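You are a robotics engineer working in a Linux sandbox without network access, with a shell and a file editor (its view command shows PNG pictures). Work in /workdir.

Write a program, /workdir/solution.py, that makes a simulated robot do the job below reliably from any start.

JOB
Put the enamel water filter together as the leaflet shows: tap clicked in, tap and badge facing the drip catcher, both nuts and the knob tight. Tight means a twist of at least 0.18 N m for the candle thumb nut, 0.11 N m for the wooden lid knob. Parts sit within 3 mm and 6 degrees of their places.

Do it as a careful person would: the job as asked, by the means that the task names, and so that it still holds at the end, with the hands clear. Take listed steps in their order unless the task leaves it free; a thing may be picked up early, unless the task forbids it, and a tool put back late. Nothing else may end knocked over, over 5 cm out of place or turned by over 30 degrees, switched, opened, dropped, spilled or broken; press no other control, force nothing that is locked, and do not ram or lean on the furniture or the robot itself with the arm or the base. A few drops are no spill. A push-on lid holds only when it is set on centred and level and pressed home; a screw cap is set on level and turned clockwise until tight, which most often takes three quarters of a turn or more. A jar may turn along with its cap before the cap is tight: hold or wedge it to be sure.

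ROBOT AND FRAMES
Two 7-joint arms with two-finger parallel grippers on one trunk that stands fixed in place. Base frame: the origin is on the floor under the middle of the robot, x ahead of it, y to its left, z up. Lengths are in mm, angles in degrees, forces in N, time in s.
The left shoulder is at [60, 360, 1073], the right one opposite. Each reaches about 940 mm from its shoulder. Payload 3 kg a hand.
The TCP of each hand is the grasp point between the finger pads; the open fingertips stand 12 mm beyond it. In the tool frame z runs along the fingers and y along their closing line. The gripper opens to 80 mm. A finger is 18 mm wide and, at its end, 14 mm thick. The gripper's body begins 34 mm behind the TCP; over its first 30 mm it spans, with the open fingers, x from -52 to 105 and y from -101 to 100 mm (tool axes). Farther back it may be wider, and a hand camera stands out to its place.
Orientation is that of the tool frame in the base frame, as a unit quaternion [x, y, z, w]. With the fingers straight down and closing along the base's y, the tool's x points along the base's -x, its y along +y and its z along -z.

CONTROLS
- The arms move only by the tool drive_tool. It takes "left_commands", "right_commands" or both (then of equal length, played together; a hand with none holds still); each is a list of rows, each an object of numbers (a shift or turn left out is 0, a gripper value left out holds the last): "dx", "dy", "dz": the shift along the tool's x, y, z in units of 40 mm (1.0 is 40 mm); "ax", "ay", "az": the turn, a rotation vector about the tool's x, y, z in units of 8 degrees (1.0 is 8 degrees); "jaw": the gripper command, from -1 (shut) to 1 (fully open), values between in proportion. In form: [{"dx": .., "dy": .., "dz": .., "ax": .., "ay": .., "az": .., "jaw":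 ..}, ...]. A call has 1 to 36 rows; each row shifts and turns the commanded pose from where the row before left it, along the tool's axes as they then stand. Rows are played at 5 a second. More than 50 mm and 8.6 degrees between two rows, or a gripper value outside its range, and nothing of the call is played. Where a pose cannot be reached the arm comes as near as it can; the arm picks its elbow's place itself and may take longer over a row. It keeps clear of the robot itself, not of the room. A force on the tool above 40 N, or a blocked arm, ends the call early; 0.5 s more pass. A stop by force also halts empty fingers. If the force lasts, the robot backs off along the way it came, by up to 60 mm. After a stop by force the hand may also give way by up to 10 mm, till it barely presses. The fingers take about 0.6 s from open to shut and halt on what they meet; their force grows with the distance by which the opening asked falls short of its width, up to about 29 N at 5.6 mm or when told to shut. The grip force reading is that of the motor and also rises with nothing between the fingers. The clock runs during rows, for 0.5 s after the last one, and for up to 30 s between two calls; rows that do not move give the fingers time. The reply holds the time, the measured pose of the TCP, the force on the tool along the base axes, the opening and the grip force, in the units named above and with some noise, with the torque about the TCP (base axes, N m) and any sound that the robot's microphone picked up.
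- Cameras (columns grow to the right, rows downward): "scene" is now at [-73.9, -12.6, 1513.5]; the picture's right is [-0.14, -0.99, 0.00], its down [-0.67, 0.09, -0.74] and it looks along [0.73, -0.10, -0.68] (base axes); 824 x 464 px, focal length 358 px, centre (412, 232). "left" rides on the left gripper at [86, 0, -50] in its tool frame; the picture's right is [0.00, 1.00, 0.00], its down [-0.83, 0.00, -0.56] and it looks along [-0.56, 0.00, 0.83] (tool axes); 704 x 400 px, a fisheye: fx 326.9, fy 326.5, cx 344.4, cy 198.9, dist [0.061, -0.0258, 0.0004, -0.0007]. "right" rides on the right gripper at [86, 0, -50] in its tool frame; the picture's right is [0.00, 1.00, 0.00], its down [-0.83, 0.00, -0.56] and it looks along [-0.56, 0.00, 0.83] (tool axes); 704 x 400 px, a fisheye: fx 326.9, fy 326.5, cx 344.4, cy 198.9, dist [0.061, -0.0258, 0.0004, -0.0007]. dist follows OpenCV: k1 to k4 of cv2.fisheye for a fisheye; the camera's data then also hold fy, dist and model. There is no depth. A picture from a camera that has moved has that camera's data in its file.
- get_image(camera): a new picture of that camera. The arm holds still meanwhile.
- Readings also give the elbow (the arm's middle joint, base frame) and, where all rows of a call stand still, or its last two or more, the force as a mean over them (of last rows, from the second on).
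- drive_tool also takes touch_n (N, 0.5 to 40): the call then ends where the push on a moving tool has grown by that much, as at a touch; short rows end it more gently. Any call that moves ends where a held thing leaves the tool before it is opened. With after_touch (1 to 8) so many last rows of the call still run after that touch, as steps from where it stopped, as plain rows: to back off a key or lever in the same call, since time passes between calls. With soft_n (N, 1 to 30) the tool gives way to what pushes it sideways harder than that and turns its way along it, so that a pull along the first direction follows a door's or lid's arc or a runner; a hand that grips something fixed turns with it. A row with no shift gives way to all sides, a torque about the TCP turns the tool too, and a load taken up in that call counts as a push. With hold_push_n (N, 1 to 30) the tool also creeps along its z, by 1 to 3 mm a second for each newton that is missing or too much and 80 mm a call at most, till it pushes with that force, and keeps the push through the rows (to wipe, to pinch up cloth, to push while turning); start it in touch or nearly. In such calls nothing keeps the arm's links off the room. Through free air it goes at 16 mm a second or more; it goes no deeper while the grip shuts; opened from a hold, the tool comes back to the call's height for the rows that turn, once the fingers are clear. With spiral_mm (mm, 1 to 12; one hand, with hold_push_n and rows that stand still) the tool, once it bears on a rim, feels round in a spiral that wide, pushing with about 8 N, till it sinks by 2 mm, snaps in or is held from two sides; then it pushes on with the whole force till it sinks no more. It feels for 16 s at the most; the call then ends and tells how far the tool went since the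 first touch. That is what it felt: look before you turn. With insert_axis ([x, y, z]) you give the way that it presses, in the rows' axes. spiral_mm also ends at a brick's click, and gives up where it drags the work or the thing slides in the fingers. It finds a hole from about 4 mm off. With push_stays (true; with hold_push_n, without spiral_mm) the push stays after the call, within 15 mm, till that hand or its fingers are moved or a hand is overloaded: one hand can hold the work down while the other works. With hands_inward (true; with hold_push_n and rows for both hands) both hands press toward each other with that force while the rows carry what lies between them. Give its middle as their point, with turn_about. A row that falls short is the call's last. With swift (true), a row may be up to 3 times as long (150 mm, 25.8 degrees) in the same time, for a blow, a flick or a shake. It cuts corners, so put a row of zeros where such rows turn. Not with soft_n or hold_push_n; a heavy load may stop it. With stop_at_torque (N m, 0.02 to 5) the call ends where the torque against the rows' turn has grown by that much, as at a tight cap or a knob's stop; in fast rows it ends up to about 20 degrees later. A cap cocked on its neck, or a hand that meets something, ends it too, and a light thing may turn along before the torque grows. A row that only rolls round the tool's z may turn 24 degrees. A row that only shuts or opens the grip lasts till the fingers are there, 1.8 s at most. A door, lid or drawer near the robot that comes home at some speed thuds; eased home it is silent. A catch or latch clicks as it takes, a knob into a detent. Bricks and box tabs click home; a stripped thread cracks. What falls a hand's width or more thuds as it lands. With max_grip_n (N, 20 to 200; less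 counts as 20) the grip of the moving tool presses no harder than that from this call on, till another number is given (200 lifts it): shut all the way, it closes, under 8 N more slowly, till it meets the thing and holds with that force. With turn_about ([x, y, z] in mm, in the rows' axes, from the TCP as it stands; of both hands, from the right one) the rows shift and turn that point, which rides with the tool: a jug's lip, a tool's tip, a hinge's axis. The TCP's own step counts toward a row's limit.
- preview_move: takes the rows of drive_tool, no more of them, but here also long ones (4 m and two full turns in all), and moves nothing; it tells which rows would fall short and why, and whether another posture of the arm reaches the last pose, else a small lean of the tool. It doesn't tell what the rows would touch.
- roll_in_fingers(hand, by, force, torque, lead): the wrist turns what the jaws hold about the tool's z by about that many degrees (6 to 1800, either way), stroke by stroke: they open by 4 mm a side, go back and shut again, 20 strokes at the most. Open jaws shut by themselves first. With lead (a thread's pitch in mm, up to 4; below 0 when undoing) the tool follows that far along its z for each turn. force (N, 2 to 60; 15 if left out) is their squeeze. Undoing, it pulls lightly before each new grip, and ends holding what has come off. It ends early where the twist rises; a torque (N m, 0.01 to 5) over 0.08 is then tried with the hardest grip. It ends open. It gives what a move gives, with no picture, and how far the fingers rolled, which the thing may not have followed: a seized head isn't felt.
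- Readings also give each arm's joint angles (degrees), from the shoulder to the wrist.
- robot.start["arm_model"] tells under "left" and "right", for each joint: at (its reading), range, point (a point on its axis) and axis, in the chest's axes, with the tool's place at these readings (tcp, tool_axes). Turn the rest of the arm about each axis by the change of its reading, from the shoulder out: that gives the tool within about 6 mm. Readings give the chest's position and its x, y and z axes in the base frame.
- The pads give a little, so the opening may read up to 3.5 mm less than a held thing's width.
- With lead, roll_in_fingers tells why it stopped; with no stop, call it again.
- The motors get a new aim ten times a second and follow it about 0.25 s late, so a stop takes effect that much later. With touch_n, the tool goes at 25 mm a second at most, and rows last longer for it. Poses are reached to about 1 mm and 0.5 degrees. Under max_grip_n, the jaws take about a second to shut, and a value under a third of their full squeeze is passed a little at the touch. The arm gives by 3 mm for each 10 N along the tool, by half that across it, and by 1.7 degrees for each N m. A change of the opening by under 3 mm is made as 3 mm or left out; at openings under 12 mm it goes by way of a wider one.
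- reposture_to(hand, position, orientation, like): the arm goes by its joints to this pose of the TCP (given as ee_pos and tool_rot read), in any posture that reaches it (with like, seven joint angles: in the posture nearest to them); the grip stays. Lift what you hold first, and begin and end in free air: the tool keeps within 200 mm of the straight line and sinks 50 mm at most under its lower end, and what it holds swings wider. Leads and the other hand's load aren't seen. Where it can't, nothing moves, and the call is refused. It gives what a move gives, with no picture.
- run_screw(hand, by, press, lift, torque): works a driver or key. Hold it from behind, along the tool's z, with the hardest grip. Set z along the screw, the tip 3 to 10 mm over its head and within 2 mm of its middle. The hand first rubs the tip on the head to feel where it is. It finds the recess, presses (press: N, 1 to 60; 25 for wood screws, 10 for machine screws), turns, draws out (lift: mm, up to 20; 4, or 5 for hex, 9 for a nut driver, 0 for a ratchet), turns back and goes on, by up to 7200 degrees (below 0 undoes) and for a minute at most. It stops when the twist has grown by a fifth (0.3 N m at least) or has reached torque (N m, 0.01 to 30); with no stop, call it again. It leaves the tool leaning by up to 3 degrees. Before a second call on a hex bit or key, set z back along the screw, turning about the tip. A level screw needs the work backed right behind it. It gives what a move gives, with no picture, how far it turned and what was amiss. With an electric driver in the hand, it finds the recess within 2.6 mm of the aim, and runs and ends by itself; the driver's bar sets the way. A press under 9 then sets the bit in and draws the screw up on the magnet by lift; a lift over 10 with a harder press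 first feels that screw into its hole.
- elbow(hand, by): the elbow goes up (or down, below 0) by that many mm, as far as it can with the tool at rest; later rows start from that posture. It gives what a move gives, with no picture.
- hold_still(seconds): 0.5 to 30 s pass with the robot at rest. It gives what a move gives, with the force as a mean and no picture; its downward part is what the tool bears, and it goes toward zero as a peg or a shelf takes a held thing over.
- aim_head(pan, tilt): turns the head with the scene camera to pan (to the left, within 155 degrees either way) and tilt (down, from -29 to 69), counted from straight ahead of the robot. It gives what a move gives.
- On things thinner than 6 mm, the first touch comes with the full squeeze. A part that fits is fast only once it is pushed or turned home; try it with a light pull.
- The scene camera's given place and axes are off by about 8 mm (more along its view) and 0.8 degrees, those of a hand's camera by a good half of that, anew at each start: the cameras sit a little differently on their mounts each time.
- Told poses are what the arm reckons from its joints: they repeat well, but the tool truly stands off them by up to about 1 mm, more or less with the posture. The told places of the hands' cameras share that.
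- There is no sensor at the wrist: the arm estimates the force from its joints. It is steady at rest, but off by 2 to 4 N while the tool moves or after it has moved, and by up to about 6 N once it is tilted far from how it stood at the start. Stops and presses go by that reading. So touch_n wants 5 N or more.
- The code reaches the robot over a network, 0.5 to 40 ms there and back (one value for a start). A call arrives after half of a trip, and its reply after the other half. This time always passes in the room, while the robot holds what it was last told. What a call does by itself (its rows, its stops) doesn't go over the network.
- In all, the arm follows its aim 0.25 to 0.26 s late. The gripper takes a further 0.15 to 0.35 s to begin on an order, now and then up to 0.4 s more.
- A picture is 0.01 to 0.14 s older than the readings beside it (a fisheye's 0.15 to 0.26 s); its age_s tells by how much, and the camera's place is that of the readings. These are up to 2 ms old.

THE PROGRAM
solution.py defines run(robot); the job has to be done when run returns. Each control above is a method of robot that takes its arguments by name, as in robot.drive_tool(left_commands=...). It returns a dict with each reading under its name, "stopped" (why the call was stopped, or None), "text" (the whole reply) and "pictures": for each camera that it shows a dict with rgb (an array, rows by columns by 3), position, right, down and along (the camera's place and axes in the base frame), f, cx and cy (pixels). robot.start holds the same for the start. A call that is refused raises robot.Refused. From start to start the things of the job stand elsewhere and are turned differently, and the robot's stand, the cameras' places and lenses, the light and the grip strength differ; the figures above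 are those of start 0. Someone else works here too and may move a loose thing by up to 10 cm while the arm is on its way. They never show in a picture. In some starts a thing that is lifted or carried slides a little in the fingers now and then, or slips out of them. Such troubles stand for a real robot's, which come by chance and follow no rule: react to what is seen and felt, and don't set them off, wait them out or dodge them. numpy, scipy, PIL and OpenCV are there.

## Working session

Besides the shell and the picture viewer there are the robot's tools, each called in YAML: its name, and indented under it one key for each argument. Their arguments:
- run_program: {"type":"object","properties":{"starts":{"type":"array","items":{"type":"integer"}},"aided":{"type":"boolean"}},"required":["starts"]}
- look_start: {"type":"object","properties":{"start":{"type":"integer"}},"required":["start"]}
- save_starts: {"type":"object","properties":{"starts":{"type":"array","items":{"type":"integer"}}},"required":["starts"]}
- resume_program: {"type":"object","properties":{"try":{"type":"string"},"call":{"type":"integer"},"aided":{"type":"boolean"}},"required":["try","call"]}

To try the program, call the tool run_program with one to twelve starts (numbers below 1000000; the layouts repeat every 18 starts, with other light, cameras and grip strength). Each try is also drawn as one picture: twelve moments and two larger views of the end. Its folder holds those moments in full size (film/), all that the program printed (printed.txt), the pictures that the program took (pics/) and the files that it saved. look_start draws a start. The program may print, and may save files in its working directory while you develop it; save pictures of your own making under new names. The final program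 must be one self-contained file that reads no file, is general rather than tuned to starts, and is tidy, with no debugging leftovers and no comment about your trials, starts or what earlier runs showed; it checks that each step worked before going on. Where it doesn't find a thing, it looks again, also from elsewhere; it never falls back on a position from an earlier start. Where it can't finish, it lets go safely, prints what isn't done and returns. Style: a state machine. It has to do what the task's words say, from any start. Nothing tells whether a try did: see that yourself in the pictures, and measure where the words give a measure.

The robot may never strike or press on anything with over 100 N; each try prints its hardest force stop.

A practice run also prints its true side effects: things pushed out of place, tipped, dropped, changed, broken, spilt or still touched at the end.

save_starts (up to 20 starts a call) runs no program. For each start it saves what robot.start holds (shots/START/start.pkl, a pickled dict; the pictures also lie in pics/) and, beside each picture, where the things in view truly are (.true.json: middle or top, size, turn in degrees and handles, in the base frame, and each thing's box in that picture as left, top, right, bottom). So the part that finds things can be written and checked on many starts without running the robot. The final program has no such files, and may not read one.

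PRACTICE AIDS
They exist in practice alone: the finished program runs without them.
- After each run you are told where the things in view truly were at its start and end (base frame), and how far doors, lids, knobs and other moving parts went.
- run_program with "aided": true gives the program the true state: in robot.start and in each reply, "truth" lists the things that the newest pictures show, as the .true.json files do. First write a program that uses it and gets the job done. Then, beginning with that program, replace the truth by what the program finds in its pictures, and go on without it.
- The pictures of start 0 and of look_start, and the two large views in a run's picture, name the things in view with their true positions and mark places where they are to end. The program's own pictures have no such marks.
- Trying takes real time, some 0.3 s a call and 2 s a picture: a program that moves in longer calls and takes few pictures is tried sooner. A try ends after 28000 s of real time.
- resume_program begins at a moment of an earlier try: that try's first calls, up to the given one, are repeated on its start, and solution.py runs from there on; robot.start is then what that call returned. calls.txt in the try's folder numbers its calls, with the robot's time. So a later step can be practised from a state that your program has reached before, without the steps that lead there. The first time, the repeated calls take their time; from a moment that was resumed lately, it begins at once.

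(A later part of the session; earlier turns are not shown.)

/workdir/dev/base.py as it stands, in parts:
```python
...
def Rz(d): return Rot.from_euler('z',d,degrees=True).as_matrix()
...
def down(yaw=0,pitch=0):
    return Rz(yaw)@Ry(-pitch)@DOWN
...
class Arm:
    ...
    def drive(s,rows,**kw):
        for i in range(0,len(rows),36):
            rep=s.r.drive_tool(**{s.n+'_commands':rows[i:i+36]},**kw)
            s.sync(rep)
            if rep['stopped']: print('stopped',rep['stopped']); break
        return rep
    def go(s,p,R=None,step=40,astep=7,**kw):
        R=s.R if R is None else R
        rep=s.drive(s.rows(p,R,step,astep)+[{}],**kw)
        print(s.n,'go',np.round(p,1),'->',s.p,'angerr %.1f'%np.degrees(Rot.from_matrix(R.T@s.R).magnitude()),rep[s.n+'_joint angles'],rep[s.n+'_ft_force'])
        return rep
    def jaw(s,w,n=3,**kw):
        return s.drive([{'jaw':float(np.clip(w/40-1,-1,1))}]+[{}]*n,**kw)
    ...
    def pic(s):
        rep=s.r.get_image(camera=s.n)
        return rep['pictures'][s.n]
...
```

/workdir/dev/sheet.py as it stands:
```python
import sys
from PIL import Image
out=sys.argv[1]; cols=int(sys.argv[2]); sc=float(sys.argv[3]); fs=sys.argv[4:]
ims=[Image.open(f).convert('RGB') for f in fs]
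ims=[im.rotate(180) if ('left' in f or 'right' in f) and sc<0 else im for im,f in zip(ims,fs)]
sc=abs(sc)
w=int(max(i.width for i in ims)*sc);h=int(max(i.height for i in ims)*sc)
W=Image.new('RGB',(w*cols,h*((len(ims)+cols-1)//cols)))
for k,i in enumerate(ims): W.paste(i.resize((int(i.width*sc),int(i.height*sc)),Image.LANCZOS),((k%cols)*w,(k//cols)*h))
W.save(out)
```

```bash
cd /workdir; grep -vE "^(right_|chest|head|left_elbow)" runs/005_start1/printed.txt | head -90; cat runs/005_start1/calls.txt | tr '\n' ';'; python3 dev/sheet.py pics/s.png 3 -1 $(ls runs/005_start1/pics/*[tt].png | tail -n +3)
```

```text
{'name': 'oak filter stand', 'centre': [769.0, 41.0, 767.0], 'size': [200.0, 285.0, 74.0], 'yaw': -87.0, 'tilt': 0, 'foot_top_z': [730.0, 804.0]}
left go [733 308 920] -> [733.4 308.  920.4] angerr 0.0 [7.4, 31.3, -3.4, 97.0, 2.2, 51.8, 93.0] [-0.6, -0.2, 0.1]
left go [735 308 828] -> [733.9 307.8 828.3] angerr 0.0 [7.4, 40.2, -3.3, 97.1, 3.1, 42.7, 92.5] [1.2, 0.6, -0.2]
time: 9.2
left_ee_pos: [733.9, 307.8, 828.4]
left_tool_rot: [0.707, -0.707, 0.0, 0.0]
left_ft_force: [1.3, 0.6, -0.3]
left_mean force: [1.28, 0.61, -0.24]
left_ft_torque: [-0.11, 0.18, -0.05]
left_opening: 30.4
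left_gripper_force: 0.1
left_joint angles: [7.4, 40.2, -3.3, 97.1, 3.1, 42.7, 92.5]
time: 11.3
left_ee_pos: [733.9, 307.8, 828.4]
left_tool_rot: [0.707, -0.707, 0.001, -0.001]
left_ft_force: [1.4, 0.5, -0.1]
left_mean force: [1.33, 0.54, -0.14]
left_ft_torque: [0.06, 0.16, 0.02]
left_opening: 4.0
left_gripper_force: 21.8
left_joint angles: [7.4, 40.2, -3.3, 97.2, 3.1, 42.7, 92.5]
left joints allow a turn about the tool's z of: [330.0, -50.0]
left go [735 308 900] -> [735.6 308.4 899.6] angerr 0.2 [7.8, 33.6, -4.0, 96.6, 2.8, 50.1, 92.7] [0.0, 0.1, -5.4]
time: 15.2
left_ee_pos: [735.6, 308.4, 899.5]
left_tool_rot: [0.707, -0.707, -0.001, 0.001]
left_ft_force: [0.0, 0.1, -5.5]
left_mean force: [0.06, 0.09, -5.48]
left_ft_torque: [-0.05, 0.45, -0.02]
left_opening: 4.2
left_gripper_force: 21.6
left_joint angles: [7.8, 33.6, -4.0, 96.6, 2.8, 50.1, 92.7]
right go [ 560 -100  900] -> [559.8 -99.5 900.3] angerr 0.1 [2.7, 15.5, 28.3, 133.3, 75.7, 10.7, -104.6] [-0.2, -2.6, -1.1]
   T enamel tank [818.0, 308.0, 858.0] -106.0 2 [795.0, 922.0]
   T enamel tank [818.0, 308.0, 858.0] -106.0 2 [794.0, 922.0]
left go [735 308 828] -> [735.  307.6 828.5] angerr 0.3 [7.9, 40.2, -3.8, 97.1, 3.6, 42.5, 92.4] [0.6, -0.7, -1.8]
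left go [735 308 950] -> [735.  308.5 950. ] angerr 0.1 [8.6, 29.4, -5.0, 95.5, 2.9, 55.3, 92.7] [0.4, 0.3, 0.2]
right go [ 500 -300 1000] -> [ 499.1 -300.9  999.8] angerr 0.3 [-4.2, -12.7, 11.8, 144.0, 3.7, 48.4, 5.0] [0.5, 0.3, -1.8]
left go [722  39 900] -> [721.5  38.9 900.8] angerr 0.3 [15.7, 44.9, 13.9, 78.1, -11.5, 58.5, 34.6] [-0.3, -0.2, -0.2]
left go [740  39 900] -> [739.5  38.9 899.8] angerr 0.3 [16.0, 48.6, 13.5, 71.6, -11.5, 61.2, 33.5] [0.1, -0.7, -0.1]
stopped stopped in row 3 (left hand): the force on the tool changed by as much as was asked; the commanded pose now lies on the row's line, as far along as the tool got
left go [740  39 780] -> [739.5  37.4 790. ] angerr 0.5 [17.6, 58.7, 11.4, 70.1, -12.6, 52.2, 34.6] [-3.0, 0.7, 0.8]
time: 44.5
left_ee_pos: [739.5, 37.4, 790.0]
left_tool_rot: [-0.029, 1.0, 0.002, 0.002]
left_ft_force: [-3.0, 0.7, 0.8]
left_ft_torque: [-0.07, 0.01, 0.25]
left_opening: 0.0
left_gripper_force: 17.4
left_joint angles: [17.6, 58.7, 11.4, 70.1, -12.6, 52.2, 34.6]
left joints allow a turn about the tool's z of: [260.0, -100.0]
stopped in row 3 (left hand): the force on the tool changed by as much as was asked; the commanded pose now lies on the row's line, as far along as the tool got
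left go [739.5  37.4 792. ] -> [740.   38.2 791.1] angerr 0.2 [17.5, 58.6, 11.4, 70.2, -12.5, 52.3, 34.4] [-1.8, -0.7, -0.6]
left go [670.   38.2 791.1] -> [671.3  39.7 791.9] angerr 0.1 [17.5, 47.1, 11.7, 91.9, -12.9, 42.2, 38.4] [1.1, 0.8, 0.2]
time: 51.0
left_ee_pos: [671.3, 39.7, 791.9]
left_tool_rot: [-0.028, 1.0, 0.001, 0.001]
left_ft_force: [1.1, 0.8, 0.2]
left_ft_torque: [-0.26, 0.09, 0.0]
left_opening: 0.0
left_gripper_force: 17.4
left_joint angles: [17.5, 47.1, 11.7, 91.9, -12.9, 42.2, 38.4]
left joints allow a turn about the tool's z of: [270.0, -110.0]
left go [676.3  39.7 891.9] -> [675.9  40.4 892.5] angerr 0.1 [16.3, 37.6, 13.2, 92.1, -10.4, 51.4, 36.7] [0.8, -0.1, -1.1]
   T oak filter stand [788.0, 105.0, 767.0] -86.0 0 [730.0, 804.0]
   T enamel tank [819.0, 308.0, 790.0] -106.0 0 [730.0, 850.0]
1 3.5 s drive_tool;2 5.5 s drive_tool;3 5.5 s get_image;4 7.6 s drive_tool;5 7.6 s get_image;6 9.2 s hold_still;7 11.3 s drive_tool;8 11.3 s get_image;9 13.7 s drive_tool;10 15.2 s hold_still;11 15.2 s get_image;12 18.0 s drive_tool;13 18.0 s get_image;14 23.5 s hold_still;15 23.5 s get_image;16 27.2 s drive_tool;17 28.9 s drive_tool;18 30.4 s drive_tool;19 33.1 s drive_tool;20 36.5 s drive_tool;21 38.2 s drive_tool;22 39.1 s drive_tool;23 44.5 s drive_tool;24 45.5 s drive_tool;25 51.0 s drive_tool;26 52.3 s drive_tool;27 52.4 s get_image;
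```

View /workdir/runs/005_start1/film.png

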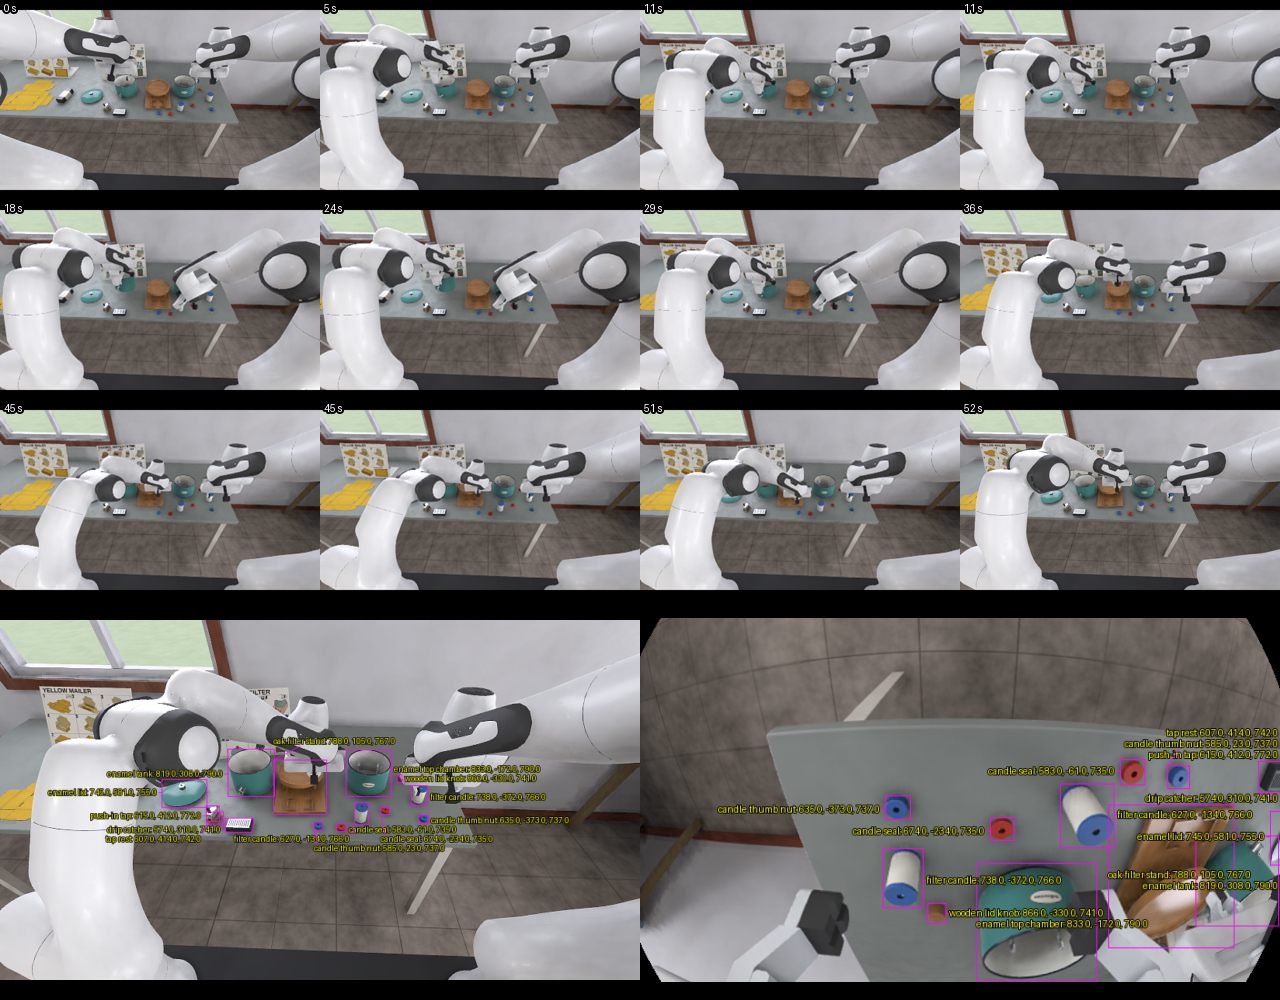

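View /workdir/pics/s.png

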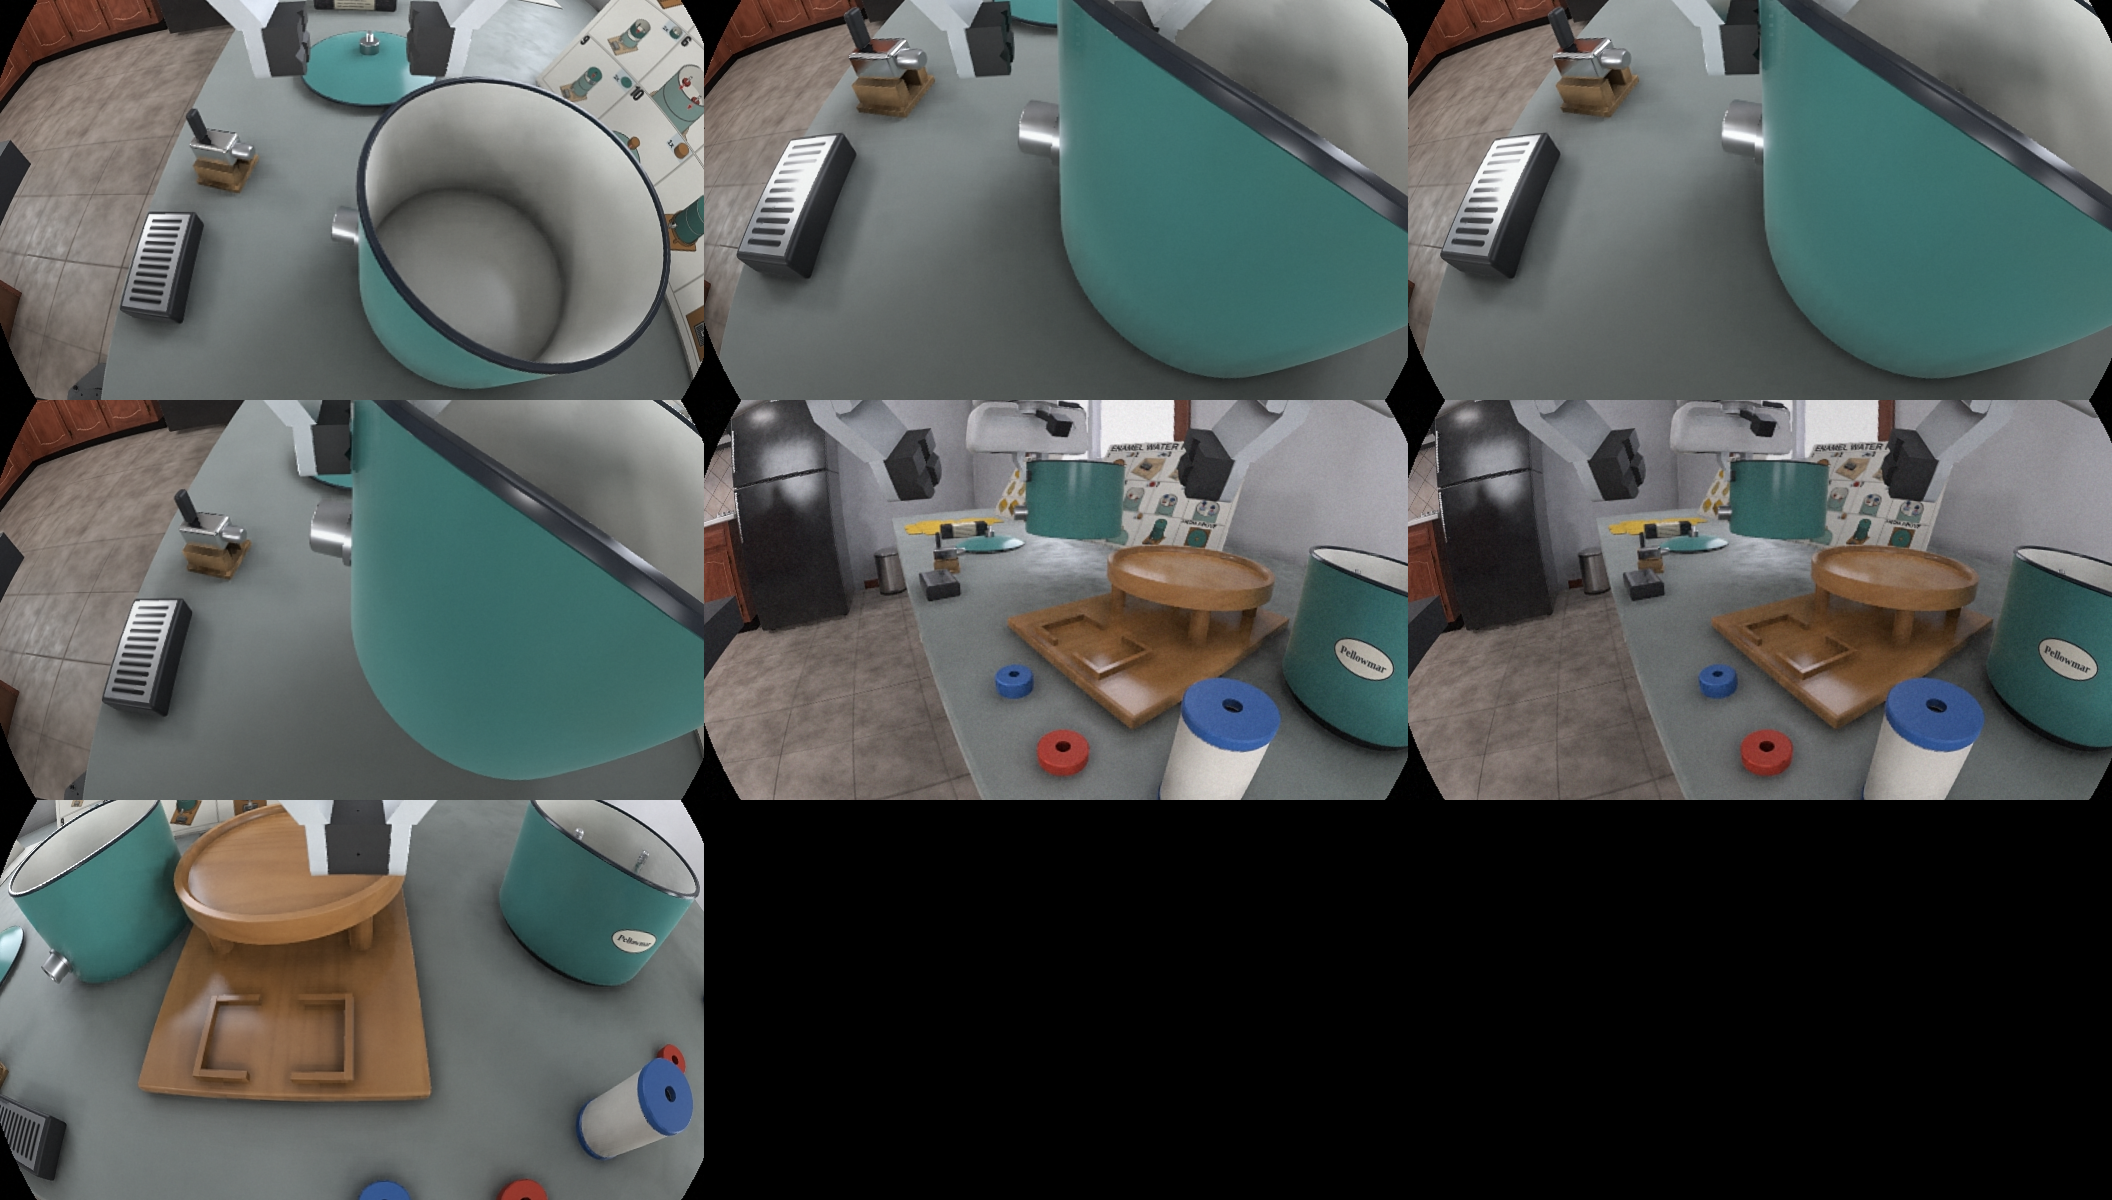

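```bash
cd /workdir; cat > dev/e3.py <<'E'
def tr(rep,*names):
    o=None
    for t in rep.get('truth',[]):
        if any(n in t['name'] for n in names): print('   T',t['name'],t['centre'],t['yaw'],t['tilt'],t['foot_top_z']); o=t
    return o
def run(robot):
    L=Arm(robot,'left'); R=Arm(robot,'right')
    L.jaw(0)
    for z in (950,900,850,830):
        L.go([720,90,z],down(0))
        t=tr(robot.get_image(camera='left'),'stand')
    c=np.array(t['centre'])+Rz(t['yaw']+90)@[42,0,0]
    L.go([c[0]-68,c[1],830]); tr(robot.get_image(camera='left'),'stand')
    rep=L.go([c[0]-68,c[1],780],down(0),touch_n=6)
    L.go(L.p+[0,0,2])
    for k in range(5):
        rep=L.go(L.p+[-20,0,0],step=3); print(rep['left_ft_force'])
        tr(robot.get_image(camera='left'),'stand')
    L.go(L.p+[5,0,100])
    rep=robot.get_image(camera='left'); tr(rep,'stand','tank')
E
cat dev/base.py dev/e3.py > solution.py
```

```text
(no output)
```

run_program:
  starts: [1,8]
  aided: true

```text
start 1: the program ran to its end; ended at 24 s after 25 calls; force stops 0; side effects: wf nut0 on the floor; picture: runs/006_start1/film.png
truly, at the start (base frame, mm): oak filter stand middle [769.0, 41.0, 767.0], turned -87.0 degrees; drip catcher middle [574.0, 310.0, 741.0], turned -89.0 degrees; enamel tank middle [818.0, 308.0, 790.0], turned -106.0 degrees; enamel top chamber middle [833.0, -172.0, 790.0], turned -92.0 degrees; candle seal middle [583.0, -61.0, 735.0], turned 13.0 degrees; filter candle middle [738.0, -372.0, 766.0], turned -11.0 degrees; candle seal middle [674.0, -234.0, 735.0], turned -14.0 degrees; filter candle middle [627.0, -134.0, 766.0], turned -55.0 degrees; enamel lid middle [745.0, 581.0, 755.0], turned 152.0 degrees; push-in tap middle [615.0,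 412.0, 772.0], turned -104.0 degrees; candle thumb nut middle [585.0, 23.0, 737.0], turned -75.0 degrees; candle thumb nut middle [635.0, -373.0, 737.0], turned 100.0 degrees; wooden lid knob middle [866.0, -330.0, 741.0], turned 96.0 degrees; tap rest middle [607.0, 414.0, 742.0], turned -104.0 degrees
truly, at the end (base frame, mm): oak filter stand middle [681.0, 41.0, 767.0], turned -85.0 degrees; drip catcher middle [574.0, 310.0, 741.0], turned -89.0 degrees; enamel tank middle [818.0, 308.0, 790.0], turned -106.0 degrees; enamel top chamber middle [833.0, -172.0, 790.0], turned -92.0 degrees; candle seal middle [531.0, -64.0, 735.0], turned 23.0 degrees; filter candle middle [738.0, -372.0, 766.0], turned -11.0 degrees; candle seal middle [674.0, -234.0, 735.0], turned -14.0 degrees; filter candle middle [627.0, -134.0, 766.0], turned -55.0 degrees; enamel lid middle [745.0, 581.0, 755.0], turned 152.0 degrees; push-in tap middle [615.0, 412.0, 772.0], turned -104.0 degrees; candle thumb nut middle [642.0, 393.0, 16.0], turned -119.0 degrees; candle thumb nut middle [635.0, -373.0, 737.0], turned 100.0 degrees; wooden lid knob middle [866.0, -330.0, 741.0], turned 96.0 degrees; tap rest middle [607.0, 414.0, 742.0], turned -104.0 degrees
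-5.7, 59.8, 25.4] [0.4, 0.5, 0.1]
   T oak filter stand [769.0, 41.0, 767.0] -87.0 0 [730.0, 804.0]
left go [720  90 900] -> [720.7  90.4 900.7] angerr 0.0 [15.9, 39.9, 7.9, 85.9, -6.2, 54.7, 25.6] [0.5, 0.5, 1.0]
   T oak filter stand [769.0, 41.0, 767.0] -87.0 0 [730.0, 804.0]
left go [720  90 850] -> [719.4  89.4 849.8] angerr 0.0 [16.3, 44.2, 7.4, 86.4, -6.7, 49.8, 26.0] [0.5, 0.3, 0.6]
   T oak filter stand [769.0, 41.0, 767.0] -87.0 0 [730.0, 804.0]
left go [720  90 830] -> [720.1  90.3 830.3] angerr 0.0 [16.4, 46.3, 7.2, 86.0, -6.9, 48.2, 26.0] [0.9, 0.5, -0.2]
   T oak filter stand [769.0, 41.0, 767.0] -87.0 0 [730.0, 804.0]
left go [742.9  43.2 830. ] -> [742.7  43.3 829.5] angerr 0.1 [20.0, 54.3, 7.1, 71.4, -7.0, 54.9, 28.2] [-0.5, 0.8, 0.6]
   T oak filter stand [769.0, 41.0, 767.0] -87.0 0 [730.0, 804.0]
stopped stopped in row 2 (left hand): the force on the tool changed by as much as was asked; the commanded pose now lies on the row's line, as far along as the tool got
left go [742.9  43.2 780. ] -> [743.2  43.3 808.1] angerr 0.0 [20.1, 56.5, 6.8, 70.6, -7.1, 53.3, 28.2] [0.2, -0.2, 0.6]
left go [743.2  43.3 810.1] -> [743.2  43.5 810.1] angerr 0.0 [20.1, 56.3, 6.9, 70.7, -7.1, 53.4, 28.2] [0.3, 0.0, 0.1]
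left go [723.2  43.5 810.1] -> [725.6  43.7 812.3] angerr 0.5 [20.3, 52.4, 6.9, 77.7, -7.2, 50.0, 29.2] [6.4, 1.6, 3.5]
[6.4, 1.6, 3.5]
   T oak filter stand [761.0, 41.0, 767.0] -86.0 0 [730.0, 804.0]
left go [705.6  43.7 812.3] -> [704.3  43.1 813.1] angerr 0.1 [20.5, 48.8, 7.1, 84.2, -7.2, 47.1, 30.1] [5.9, 0.8, 4.4]
[5.9, 0.8, 4.4]
   T oak filter stand [741.0, 41.0, 767.0] -86.0 0 [730.0, 804.0]
left go [684.3  43.1 813.1] -> [685.7  43.3 813.8] angerr 0.2 [20.8, 45.8, 7.1, 89.9, -7.3, 44.3, 31.1] [8.7, 0.8, 4.6]
[8.7, 0.8, 4.6]
   T oak filter stand [723.0, 41.0, 767.0] -86.0 0 [730.0, 804.0]
left go [665.7  43.3 813.8] -> [664.2  42.6 814.1] angerr 0.2 [21.2, 42.9, 7.4, 95.2, -7.3, 42.1, 32.0] [2.7, 1.1, 7.1]
[2.7, 1.1, 7.1]
   T oak filter stand [701.0, 41.0, 767.0] -86.0 0 [730.0, 804.0]
left go [644.2  42.6 814.1] -> [644.   42.4 814.8] angerr 0.2 [21.7, 40.2, 7.5, 100.1, -7.3, 39.8, 33.1] [3.4, 0.9, 6.1]
[3.4, 0.9, 6.1]
   T oak filter stand [682.0, 40.0, 767.0] -85.0 0 [730.0, 804.0]
left go [649.   42.4 914.8] -> [646.8  42.4 909.3] angerr 0.4 [20.9, 31.2, 8.5, 99.4, -5.7, 49.8, 31.9] [0.2, -0.4, -0.1]
   T oak filter stand [681.0, 41.0, 767.0] -85.0 0 [730.0, 804.0]
   T enamel tank [818.0, 308.0, 790.0] -106.0 0 [730.0, 850.0]

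start 8: the program ran to its end; ended at 23 s after 25 calls; force stops 0; side effects: none; picture: runs/006_start8/film.png
truly, at the start (base frame, mm): oak filter stand middle [839.0, -13.0, 767.0], turned -89.0 degrees; drip catcher middle [606.0, 187.0, 741.0], turned 172.0 degrees; enamel tank middle [774.0, 247.0, 790.0], turned -88.0 degrees; enamel top chamber middle [823.0, -265.0, 790.0], turned 14.0 degrees; candle seal middle [612.0, 67.0, 735.0], turned 45.0 degrees; filter candle middle [575.0, -214.0, 766.0], turned -79.0 degrees; candle seal middle [677.0, -346.0, 735.0], turned -164.0 degrees; filter candle middle [762.0, -420.0, 766.0], turned 123.0 degrees; enamel lid middle [795.0, 502.0, 755.0], turned 156.0 degrees; push-in tap middle [615.0, 327.0, 772.0], turned -55.0 degrees; candle thumb nut middle [570.0, -293.0, 737.0], turned 125.0 degrees; candle thumb nut middle [774.0, -519.0, 737.0], turned -26.0 degrees; wooden lid knob middle [612.0, -123.0, 741.0], turned -91.0 degrees; tap rest middle [609.0, 322.0, 742.0], turned -55.0 degrees
truly, at the end (base frame, mm): oak filter stand middle [839.0, -13.0, 767.0], turned -89.0 degrees; drip catcher middle [606.0, 187.0, 741.0], turned 172.0 degrees; enamel tank middle [774.0, 247.0, 790.0], turned -88.0 degrees; enamel top chamber middle [823.0, -265.0, 790.0], turned 14.0 degrees; candle seal middle [612.0, 67.0, 735.0], turned 45.0 degrees; filter candle middle [575.0, -214.0, 766.0], turned -79.0 degrees; candle seal middle [677.0, -346.0, 735.0], turned -164.0 degrees; filter candle middle [762.0, -420.0, 766.0], turned 123.0 degrees; enamel lid middle [795.0, 502.0, 755.0], turned 156.0 degrees; push-in tap middle [615.0, 327.0, 772.0], turned -55.0 degrees; candle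 thumb nut middle [570.0, -293.0, 737.0], turned 125.0 degrees; candle thumb nut middle [774.0, -519.0, 737.0], turned -26.0 degrees; wooden lid knob middle [612.0, -123.0, 741.0], turned -91.0 degrees; tap rest middle [609.0, 322.0, 742.0], turned -55.0 degrees
left go [720  90 950] -> [720.6  90.3 949.6] angerr 0.0 [19.8, 36.0, 3.1, 84.5, -2.2, 59.6, 23.4] [-1.3, 0.7, 0.0]
   T oak filter stand [839.0, -13.0, 767.0] -89.0 0 [730.0, 804.0]
left go [720  90 900] -> [719.2  90.  900.1] angerr 0.1 [19.9, 39.5, 3.0, 86.4, -2.4, 54.1, 23.6] [-0.7, -0.2, -0.2]
   T oak filter stand [839.0, -13.0, 767.0] -89.0 0 [730.0, 804.0]
left go [720  90 850] -> [720.1  90.  850.2] angerr 0.1 [20.0, 44.1, 2.8, 86.3, -2.6, 49.6, 23.7] [-0.4, -1.0, 0.6]
   T oak filter stand [839.0, -13.0, 767.0] -89.0 0 [730.0, 804.0]
left go [720  90 830] -> [720.4  89.7 830.1] angerr 0.4 [19.9, 46.3, 2.9, 85.5, -2.5, 48.5, 23.6] [-1.8, 0.1, -0.1]
   T oak filter stand [839.0, -13.0, 767.0] -89.0 0 [730.0, 804.0]
left go [813.  -12.3 830. ] -> [787.4  14.5 829.8] angerr 0.1 [24.7, 79.1, 2.6, 25.2, -2.4, 76.0, 25.7] [-0.8, 0.7, 0.1]
   T oak filter stand [839.0, -13.0, 767.0] -89.0 0 [730.0, 804.0]
left go [813.  -12.3 780. ] -> [787.6  14.5 829.3] angerr 0.4 [24.7, 79.0, 2.6, 25.5, -2.4, 75.8, 25.7] [-0.6, -0.7, -0.5]
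left go [787.6  14.5 831.3] -> [787.6  14.7 831.3] angerr 0.0 [24.8, 76.5, 1.7, 29.8, -1.6, 74.0, 25.6] [-0.3, -1.1, -0.5]
left go [767.6  14.7 831.3] -> [767.5  14.3 831.9] angerr 0.1 [25.0, 64.0, 1.9, 52.7, -1.7, 63.6, 26.6] [-1.7, -0.8, 0.8]
[-1.7, -0.8, 0.8]
   T oak filter stand [839.0, -13.0, 767.0] -89.0 0 [730.0, 804.0]
left go [747.5  14.3 831.9] -> [747.1  13.7 831.8] angerr 0.0 [25.5, 58.1, 2.0, 63.5, -1.7, 58.7, 27.4] [-0.9, 0.2, 0.2]
[-0.9, 0.2, 0.2]
   T oak filter stand [839.0, -13.0, 767.0] -89.0 0 [730.0, 804.0]
left go [727.1  13.7 831.8] -> [726.9  14.  831.3] angerr 0.2 [26.0, 53.7, 2.1, 71.7, -1.8, 54.9, 28.2] [-1.1, -0.8, -0.6]
[-1.1, -0.8, -0.6]
   T oak filter stand [839.0, -13.0, 767.0] -89.0 0 [730.0, 804.0]
left go [706.9  14.  831.3] -> [706.6  14.  831.7] angerr 0.2 [26.5, 49.8, 2.2, 78.8, -1.9, 51.7, 29.0] [-2.5, -0.8, -0.5]
[-2.5, -0.8, -0.5]
   T oak filter stand [839.0, -13.0, 767.0] -89.0 0 [730.0, 804.0]
left go [686.6  14.  831.7] -> [686.3  13.7 831.8] angerr 0.0 [28.3, 46.4, 0.7, 85.0, -0.4, 48.9, 29.1] [-1.4, -0.5, -0.6]
[-1.4, -0.5, -0.6]
   T oak filter stand [839.0, -13.0, 767.0] -89.0 0 [730.0, 804.0]
left go [691.3  13.7 931.8] -> [690.7  14.  931.9] angerr 0.0 [28.0, 38.6, 0.9, 82.8, -0.4, 58.9, 28.9] [-3.1, 0.1, 0.0]
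   T oak filter stand [839.0, -13.0, 767.0] -89.0 0 [730.0, 804.0]
   T enamel tank [774.0, 247.0, 790.0] -88.0 0 [730.0, 850.0]
```

```bash
cd /workdir; cat > dev/e4.py <<'E'
def run(robot):
    L=Arm(robot,'left'); R=Arm(robot,'right')
    R.go([520,-200,1000],down(60,40))
    L.go([600,40,1000],down(-30))
    R.go([530,-70,1030],down(60,50)); R.pic()
    L.jaw(30); R.pic()
    L.jaw(0); R.pic()
    L.jaw(80)
    R.go([500,-130,1030],down(60,50))
    L.go([600,40,1000],down(60)); R.pic()
    L.go([600,40,1000],down(-120)); R.pic()
    L.jaw(40); R.pic(); L.pic()
    R.go([530,-70,960],down(60,70)); R.pic()
    R.go([450,-300,1000],down(0,0))
    L.go([600,200,1000],down(0))
    for d in ([0,0,0],[0,0,0],[0.3,0,0],[0.3,0,0],[0.3,0,0],[-0.3,0,0],[-0.3,0,0],[-0.3,0,0],[0,0.5,0],[0,0.5,0],[0,-1,0],[0,0,1],[0,0,-1],[20,0,0],[-20,0,0],[0,20,0],[0,-20,0],[0,0,20],[0,0,-20],[0,0,20],[0,0,-20]):
        v=L.R.T@np.array(d,float)/40
        rep=L.drive([dict(dx=float(v[0]),dy=float(v[1]),dz=float(v[2])),{},{}])
        print(d,rep['left_ee_pos'],rep['left_tool_rot'],rep['left_ft_force'],rep['left_ft_torque'],rep['time'])
    print(robot.preview_move(left_commands=[dict(dx=-10.0)]))
    print({k:v for k,v in rep.items() if k not in('text','truth')})
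E
cat dev/base.py dev/e4.py > solution.py
```

```text
(no output)
```

run_program:
  starts: [1]
  aided: true

```text
start 1: the program ran to its end; ended at 56 s after 43 calls; force stops 0; side effects: none; picture: runs/007_start1/film.png
truly, at the start (base frame, mm): oak filter stand middle [769.0, 41.0, 767.0], turned -87.0 degrees; drip catcher middle [574.0, 310.0, 741.0], turned -89.0 degrees; enamel tank middle [818.0, 308.0, 790.0], turned -106.0 degrees; enamel top chamber middle [833.0, -172.0, 790.0], turned -92.0 degrees; candle seal middle [583.0, -61.0, 735.0], turned 13.0 degrees; filter candle middle [738.0, -372.0, 766.0], turned -11.0 degrees; candle seal middle [674.0, -234.0, 735.0], turned -14.0 degrees; filter candle middle [627.0, -134.0, 766.0], turned -55.0 degrees; enamel lid middle [745.0, 581.0, 755.0], turned 152.0 degrees; push-in tap middle [615.0, 412.0, 772.0], turned -104.0 degrees; candle thumb nut middle [585.0, 23.0, 737.0], turned -75.0 degrees; candle thumb nut middle [635.0, -373.0, 737.0], turned 100.0 degrees; wooden lid knob middle [866.0, -330.0, 741.0], turned 96.0 degrees; tap rest middle [607.0, 414.0, 742.0], turned -104.0 degrees
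truly, at the end (base frame, mm): oak filter stand middle [769.0, 41.0, 767.0], turned -87.0 degrees; drip catcher middle [574.0, 310.0, 741.0], turned -89.0 degrees; enamel tank middle [818.0, 308.0, 790.0], turned -106.0 degrees; enamel top chamber middle [833.0, -172.0, 790.0], turned -92.0 degrees; candle seal middle [583.0, -61.0, 735.0], turned 13.0 degrees; filter candle middle [738.0, -372.0, 766.0], turned -11.0 degrees; candle seal middle [674.0, -234.0, 735.0], turned -14.0 degrees; filter candle middle [627.0, -134.0, 766.0], turned -55.0 degrees; enamel lid middle [745.0, 581.0, 755.0], turned 152.0 degrees; push-in tap middle [615.0, 412.0, 772.0], turned -104.0 degrees; candle thumb nut middle [585.0, 23.0, 737.0], turned -75.0 degrees; candle thumb nut middle [635.0, -373.0, 737.0], turned 100.0 degrees; wooden lid knob middle [866.0, -330.0, 741.0], turned 96.0 degrees; tap rest middle [607.0, 414.0, 742.0], turned -104.0 degrees
 'size': [171.0, 171.0, 120.0], 'yaw': -92.0, 'tilt': 0, 'foot_top_z': [730.0, 850.0]}, {'name': 'candle seal', 'centre': [583.0, -61.0, 735.0], 'size': [32.0, 30.0, 10.0], 'yaw': 13.0, 'tilt': 0, 'foot_top_z': [730.0, 740.0]}, {'name': 'filter candle', 'centre': [738.0, -372.0, 766.0], 'size': [45.0, 43.0, 72.0], 'yaw': -11.0, 'tilt': 0, 'foot_top_z': [730.0, 802.0]}, {'name': 'candle seal', 'centre': [674.0, -234.0, 735.0], 'size': [32.0, 30.0, 10.0], 'yaw': -14.0, 'tilt': 0, 'foot_top_z': [730.0, 740.0]}, {'name': 'filter candle', 'centre': [627.0, -134.0, 766.0], 'size': [45.0, 43.0, 72.0], 'yaw': -55.0, 'tilt': 0, 'foot_top_z': [730.0, 802.0]}, {'name': 'enamel lid', 'centre': [745.0, 581.0, 755.0], 'size': [174.0, 174.0, 51.0], 'yaw': 152.0, 'tilt': 0, 'foot_top_z': [730.0, 781.0]}, {'name': 'push-in tap', 'centre': [615.0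, 412.0, 772.0], 'size': [24.0, 66.0, 58.0], 'yaw': -104.0, 'tilt': 90, 'foot_top_z': [739.0, 805.0]}, {'name': 'candle thumb nut', 'centre': [585.0, 23.0, 737.0], 'size': [30.0, 29.0, 14.0], 'yaw': -75.0, 'tilt': 0, 'foot_top_z': [730.0, 744.0]}, {'name': 'candle thumb nut', 'centre': [635.0, -373.0, 737.0], 'size': [30.0, 29.0, 14.0], 'yaw': 100.0, 'tilt': 0, 'foot_top_z': [730.0, 744.0]}, {'name': 'wooden lid knob', 'centre': [866.0, -330.0, 741.0], 'size': [32.0, 32.0, 22.0], 'yaw': 96.0, 'tilt': 0, 'foot_top_z': [730.0, 752.0]}, {'name': 'tap rest', 'centre': [607.0, 414.0, 742.0], 'size': [44.0, 48.0, 24.0], 'yaw': -104.0, 'tilt': 0, 'foot_top_z': [730.0, 754.0]}], 'pictures': {}}
{'stopped': None, 'time': 56.3, 'left_ee_pos': [599.3, 199.5, 1000.2], 'left_tool_rot': [-0.002, 1.0, -0.002, -0.002], 'left_ft_force': [0.7, 0.4, -0.1], 'left_mean force': [0.82, 0.34, -0.34], 'left_ft_torque': [-0.05, 0.09, 0.0], 'left_opening': 40.0, 'left_gripper_force': 0.0, 'left_joint angles': [89.4, 75.1, -99.6, 114.5, 72.5, 92.5, -26.5], 'left_elbow': [143.8, 58.9, 1167.1], 'right_ee_pos': [448.4, -299.4, 1000.1], 'right_tool_rot': [0.004, 1.0, 0.0, 0.001], 'right_ft_force': [0.2, 0.6, -1.4], 'right_mean force': [0.12, 0.65, -1.4], 'right_ft_torque': [-0.06, -0.11, 0.06], 'right_opening': 80.0, 'right_gripper_force': 0.1, 'right_joint angles': [-6.0, -22.2, 15.1, 152.5, 7.4, 49.2, 3.7], 'right_elbow': [17.0, -334.0, 1396.0], "left joints allow a turn about the tool's z of": [210.0, -140.0], 'chest position': [-0.0, 0.1, 1073.0], 'chest axes': [[1.0, 0.0, 0.0], [0.0, 1.0, 0.0], [0.0, 0.0, 1.0]], 'head pan, tilt': [1.9, 44.1], 'pictures': {}}
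```

```bash
cd /workdir; cut -c1-400 runs/007_start1/printed.txt | head -34; python3 dev/sheet.py pics/s.png 3 -1 $(ls runs/007_start1/pics/*[tt].png | tail -n +3)
```

```text
right go [ 520 -200 1000] -> [ 520.1 -199.8 1000.5] angerr 0.0 [27.6, -11.1, -10.2, 148.8, 66.9, 26.2, -100.8] [1.5, -0.9, -1.6]
left go [ 600   40 1000] -> [599.8  39.9 999.6] angerr 0.3 [17.5, 18.1, 14.3, 105.8, -5.1, 57.0, 3.8] [-0.2, 0.0, 0.7]
right go [ 530  -70 1030] -> [ 529.5  -69.5 1030.1] angerr 0.2 [36.1, -4.5, -3.2, 138.6, 91.9, 20.1, -110.4] [0.5, -1.9, 0.2]
right go [ 500 -130 1030] -> [ 500.1 -131.2 1029.6] angerr 0.4 [32.8, -13.7, -6.1, 148.4, 88.9, 24.1, -112.6] [-0.9, 0.5, 0.3]
left go [ 600   40 1000] -> [ 599.5   39.7 1000. ] angerr 0.4 [27.5, 17.4, 3.6, 106.1, -1.7, 56.4, 91.9] [0.2, -0.5, -0.1]
left go [ 600   40 1000] -> [ 599.7   41.3 1000.2] angerr 111.4 [89.6, 92.8, -108.4, 100.0, 89.5, 108.6, 118.6] [-0.7, 1.5, -0.1]
right go [530 -70 960] -> [529.9 -69.6 959.1] angerr 0.5 [32.7, 5.0, -7.6, 141.8, 129.7, 45.0, -152.6] [-2.1, -1.4, 0.3]
right go [ 450 -300 1000] -> [ 448.2 -300.1 1000.2] angerr 0.6 [-6.1, -22.2, 15.1, 152.5, 7.4, 49.2, 3.8] [-0.8, 0.4, -0.2]
left go [ 600  200 1000] -> [ 599.5  199.7 1000.3] angerr 0.4 [89.5, 74.7, -99.4, 114.6, 72.3, 92.2, -26.5] [0.2, -0.1, -0.5]
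[0, 0, 0] [599.5, 199.7, 1000.2] [-0.002, 1.0, -0.001, -0.002] [0.1, 0.0, -0.4] [-0.02, -0.02, -0.06] 33.6
[0, 0, 0] [599.5, 199.7, 1000.3] [-0.002, 1.0, -0.002, -0.002] [0.1, 0.0, -0.5] [-0.02, -0.01, -0.06] 34.7
[0.3, 0, 0] [599.5, 199.7, 1000.2] [-0.002, 1.0, -0.001, -0.002] [0.2, 0.0, -0.5] [-0.03, -0.01, -0.05] 35.9
[0.3, 0, 0] [600.5, 199.8, 1000.5] [-0.002, 1.0, -0.002, -0.002] [0.3, 0.0, -0.6] [-0.05, -0.01, -0.08] 37.0
[0.3, 0, 0] [600.5, 199.8, 1000.4] [-0.002, 1.0, -0.001, -0.002] [0.2, 0.1, -0.6] [-0.05, -0.01, -0.09] 38.1
[-0.3, 0, 0] [600.5, 199.8, 1000.4] [-0.002, 1.0, -0.001, -0.002] [0.3, 0.0, -0.6] [-0.04, 0.0, -0.08] 39.3
[-0.3, 0, 0] [600.5, 199.8, 1000.4] [-0.002, 1.0, -0.001, -0.002] [0.3, 0.0, -0.6] [-0.05, -0.02, -0.08] 40.4
[-0.3, 0, 0] [599.7, 199.6, 1000.2] [-0.002, 1.0, -0.001, -0.002] [0.6, 0.2, -0.4] [-0.08, 0.08, -0.04] 41.5
[0, 0.5, 0] [599.5, 200.9, 1000.3] [-0.002, 1.0, -0.002, -0.002] [0.7, 0.1, -0.4] [-0.07, 0.08, -0.03] 42.7
[0, 0.5, 0] [599.5, 200.8, 1000.2] [-0.002, 1.0, -0.001, -0.002] [0.8, 0.0, -0.4] [-0.07, 0.1, -0.03] 43.8
[0, -1, 0] [599.5, 199.7, 1000.2] [-0.002, 1.0, -0.001, -0.002] [0.8, 0.2, -0.1] [-0.12, 0.1, -0.01] 44.9
[0, 0, 1] [599.4, 199.9, 1001.4] [-0.002, 1.0, -0.002, -0.002] [0.8, 0.6, -0.3] [-0.17, 0.1, 0.01] 46.1
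[0, 0, -1] [599.3, 199.8, 1000.3] [-0.002, 1.0, -0.001, -0.002] [0.7, 0.4, -0.3] [-0.15, 0.08, 0.02] 47.2
[20, 0, 0] [619.3, 199.8, 1000.4] [-0.002, 1.0, -0.002, -0.002] [0.3, 0.5, -1.0] [-0.23, 0.03, -0.02] 48.3
[-20, 0, 0] [600.2, 199.8, 1000.3] [-0.002, 1.0, -0.001, -0.002] [-0.5, 0.0, -0.1] [-0.19, -0.08, -0.06] 49.5
[0, 20, 0] [599.6, 219.4, 999.8] [-0.002, 1.0, -0.002, -0.002] [0.7, -0.2, 0.5] [-0.13, 0.03, 0.01] 50.6
[0, -20, 0] [599.3, 200.2, 1000.0] [-0.002, 1.0, -0.001, -0.002] [-0.6, 0.3, 0.3] [-0.07, -0.01, 0.0] 51.7
[0, 0, 20] [599.3, 200.0, 1020.5] [-0.002, 1.0, -0.001, -0.002] [0.0, -0.6, -1.3] [0.13, -0.01, 0.0] 52.9
[0, 0, -20] [599.4, 199.8, 1000.5] [-0.002, 1.0, -0.002, -0.002] [0.4, 0.0, -0.2] [-0.11, 0.07, 0.03] 54.0
[0, 0, 20] [599.4, 199.7, 1020.4] [-0.002, 1.0, -0.001, -0.002] [0.1, 0.4, -0.4] [-0.08, -0.06, -0.05] 55.1
[0, 0, -20] [599.3, 199.5, 1000.2] [-0.002, 1.0, -0.002, -0.002] [0.7, 0.4, -0.1] [-0.05, 0.09, 0.0] 56.3
{'stopped': None, 'text': 'left hand would fall short: row 1 (row 1: the arm is stretched; short by 162.0 mm and 0.0 degrees; no clear posture reaches the last pose from here)', 'left hand would fall short': 'row 1 (row 1: the arm is stretched; short by 162.0 mm and 0.0 degrees; no clear posture reaches the last pose from here)', 'truth': [{'name': 'oak filter stand', 'centre': [769.0, 41.0, 767.0
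{'stopped': None, 'time': 56.3, 'left_ee_pos': [599.3, 199.5, 1000.2], 'left_tool_rot': [-0.002, 1.0, -0.002, -0.002], 'left_ft_force': [0.7, 0.4, -0.1], 'left_mean force': [0.82, 0.34, -0.34], 'left_ft_torque': [-0.05, 0.09, 0.0], 'left_opening': 40.0, 'left_gripper_force': 0.0, 'left_joint angles': [89.4, 75.1, -99.6, 114.5, 72.5, 92.5, -26.5], 'left_elbow': [143.8, 58.9, 1167.1], 'right_ee_pos'
```

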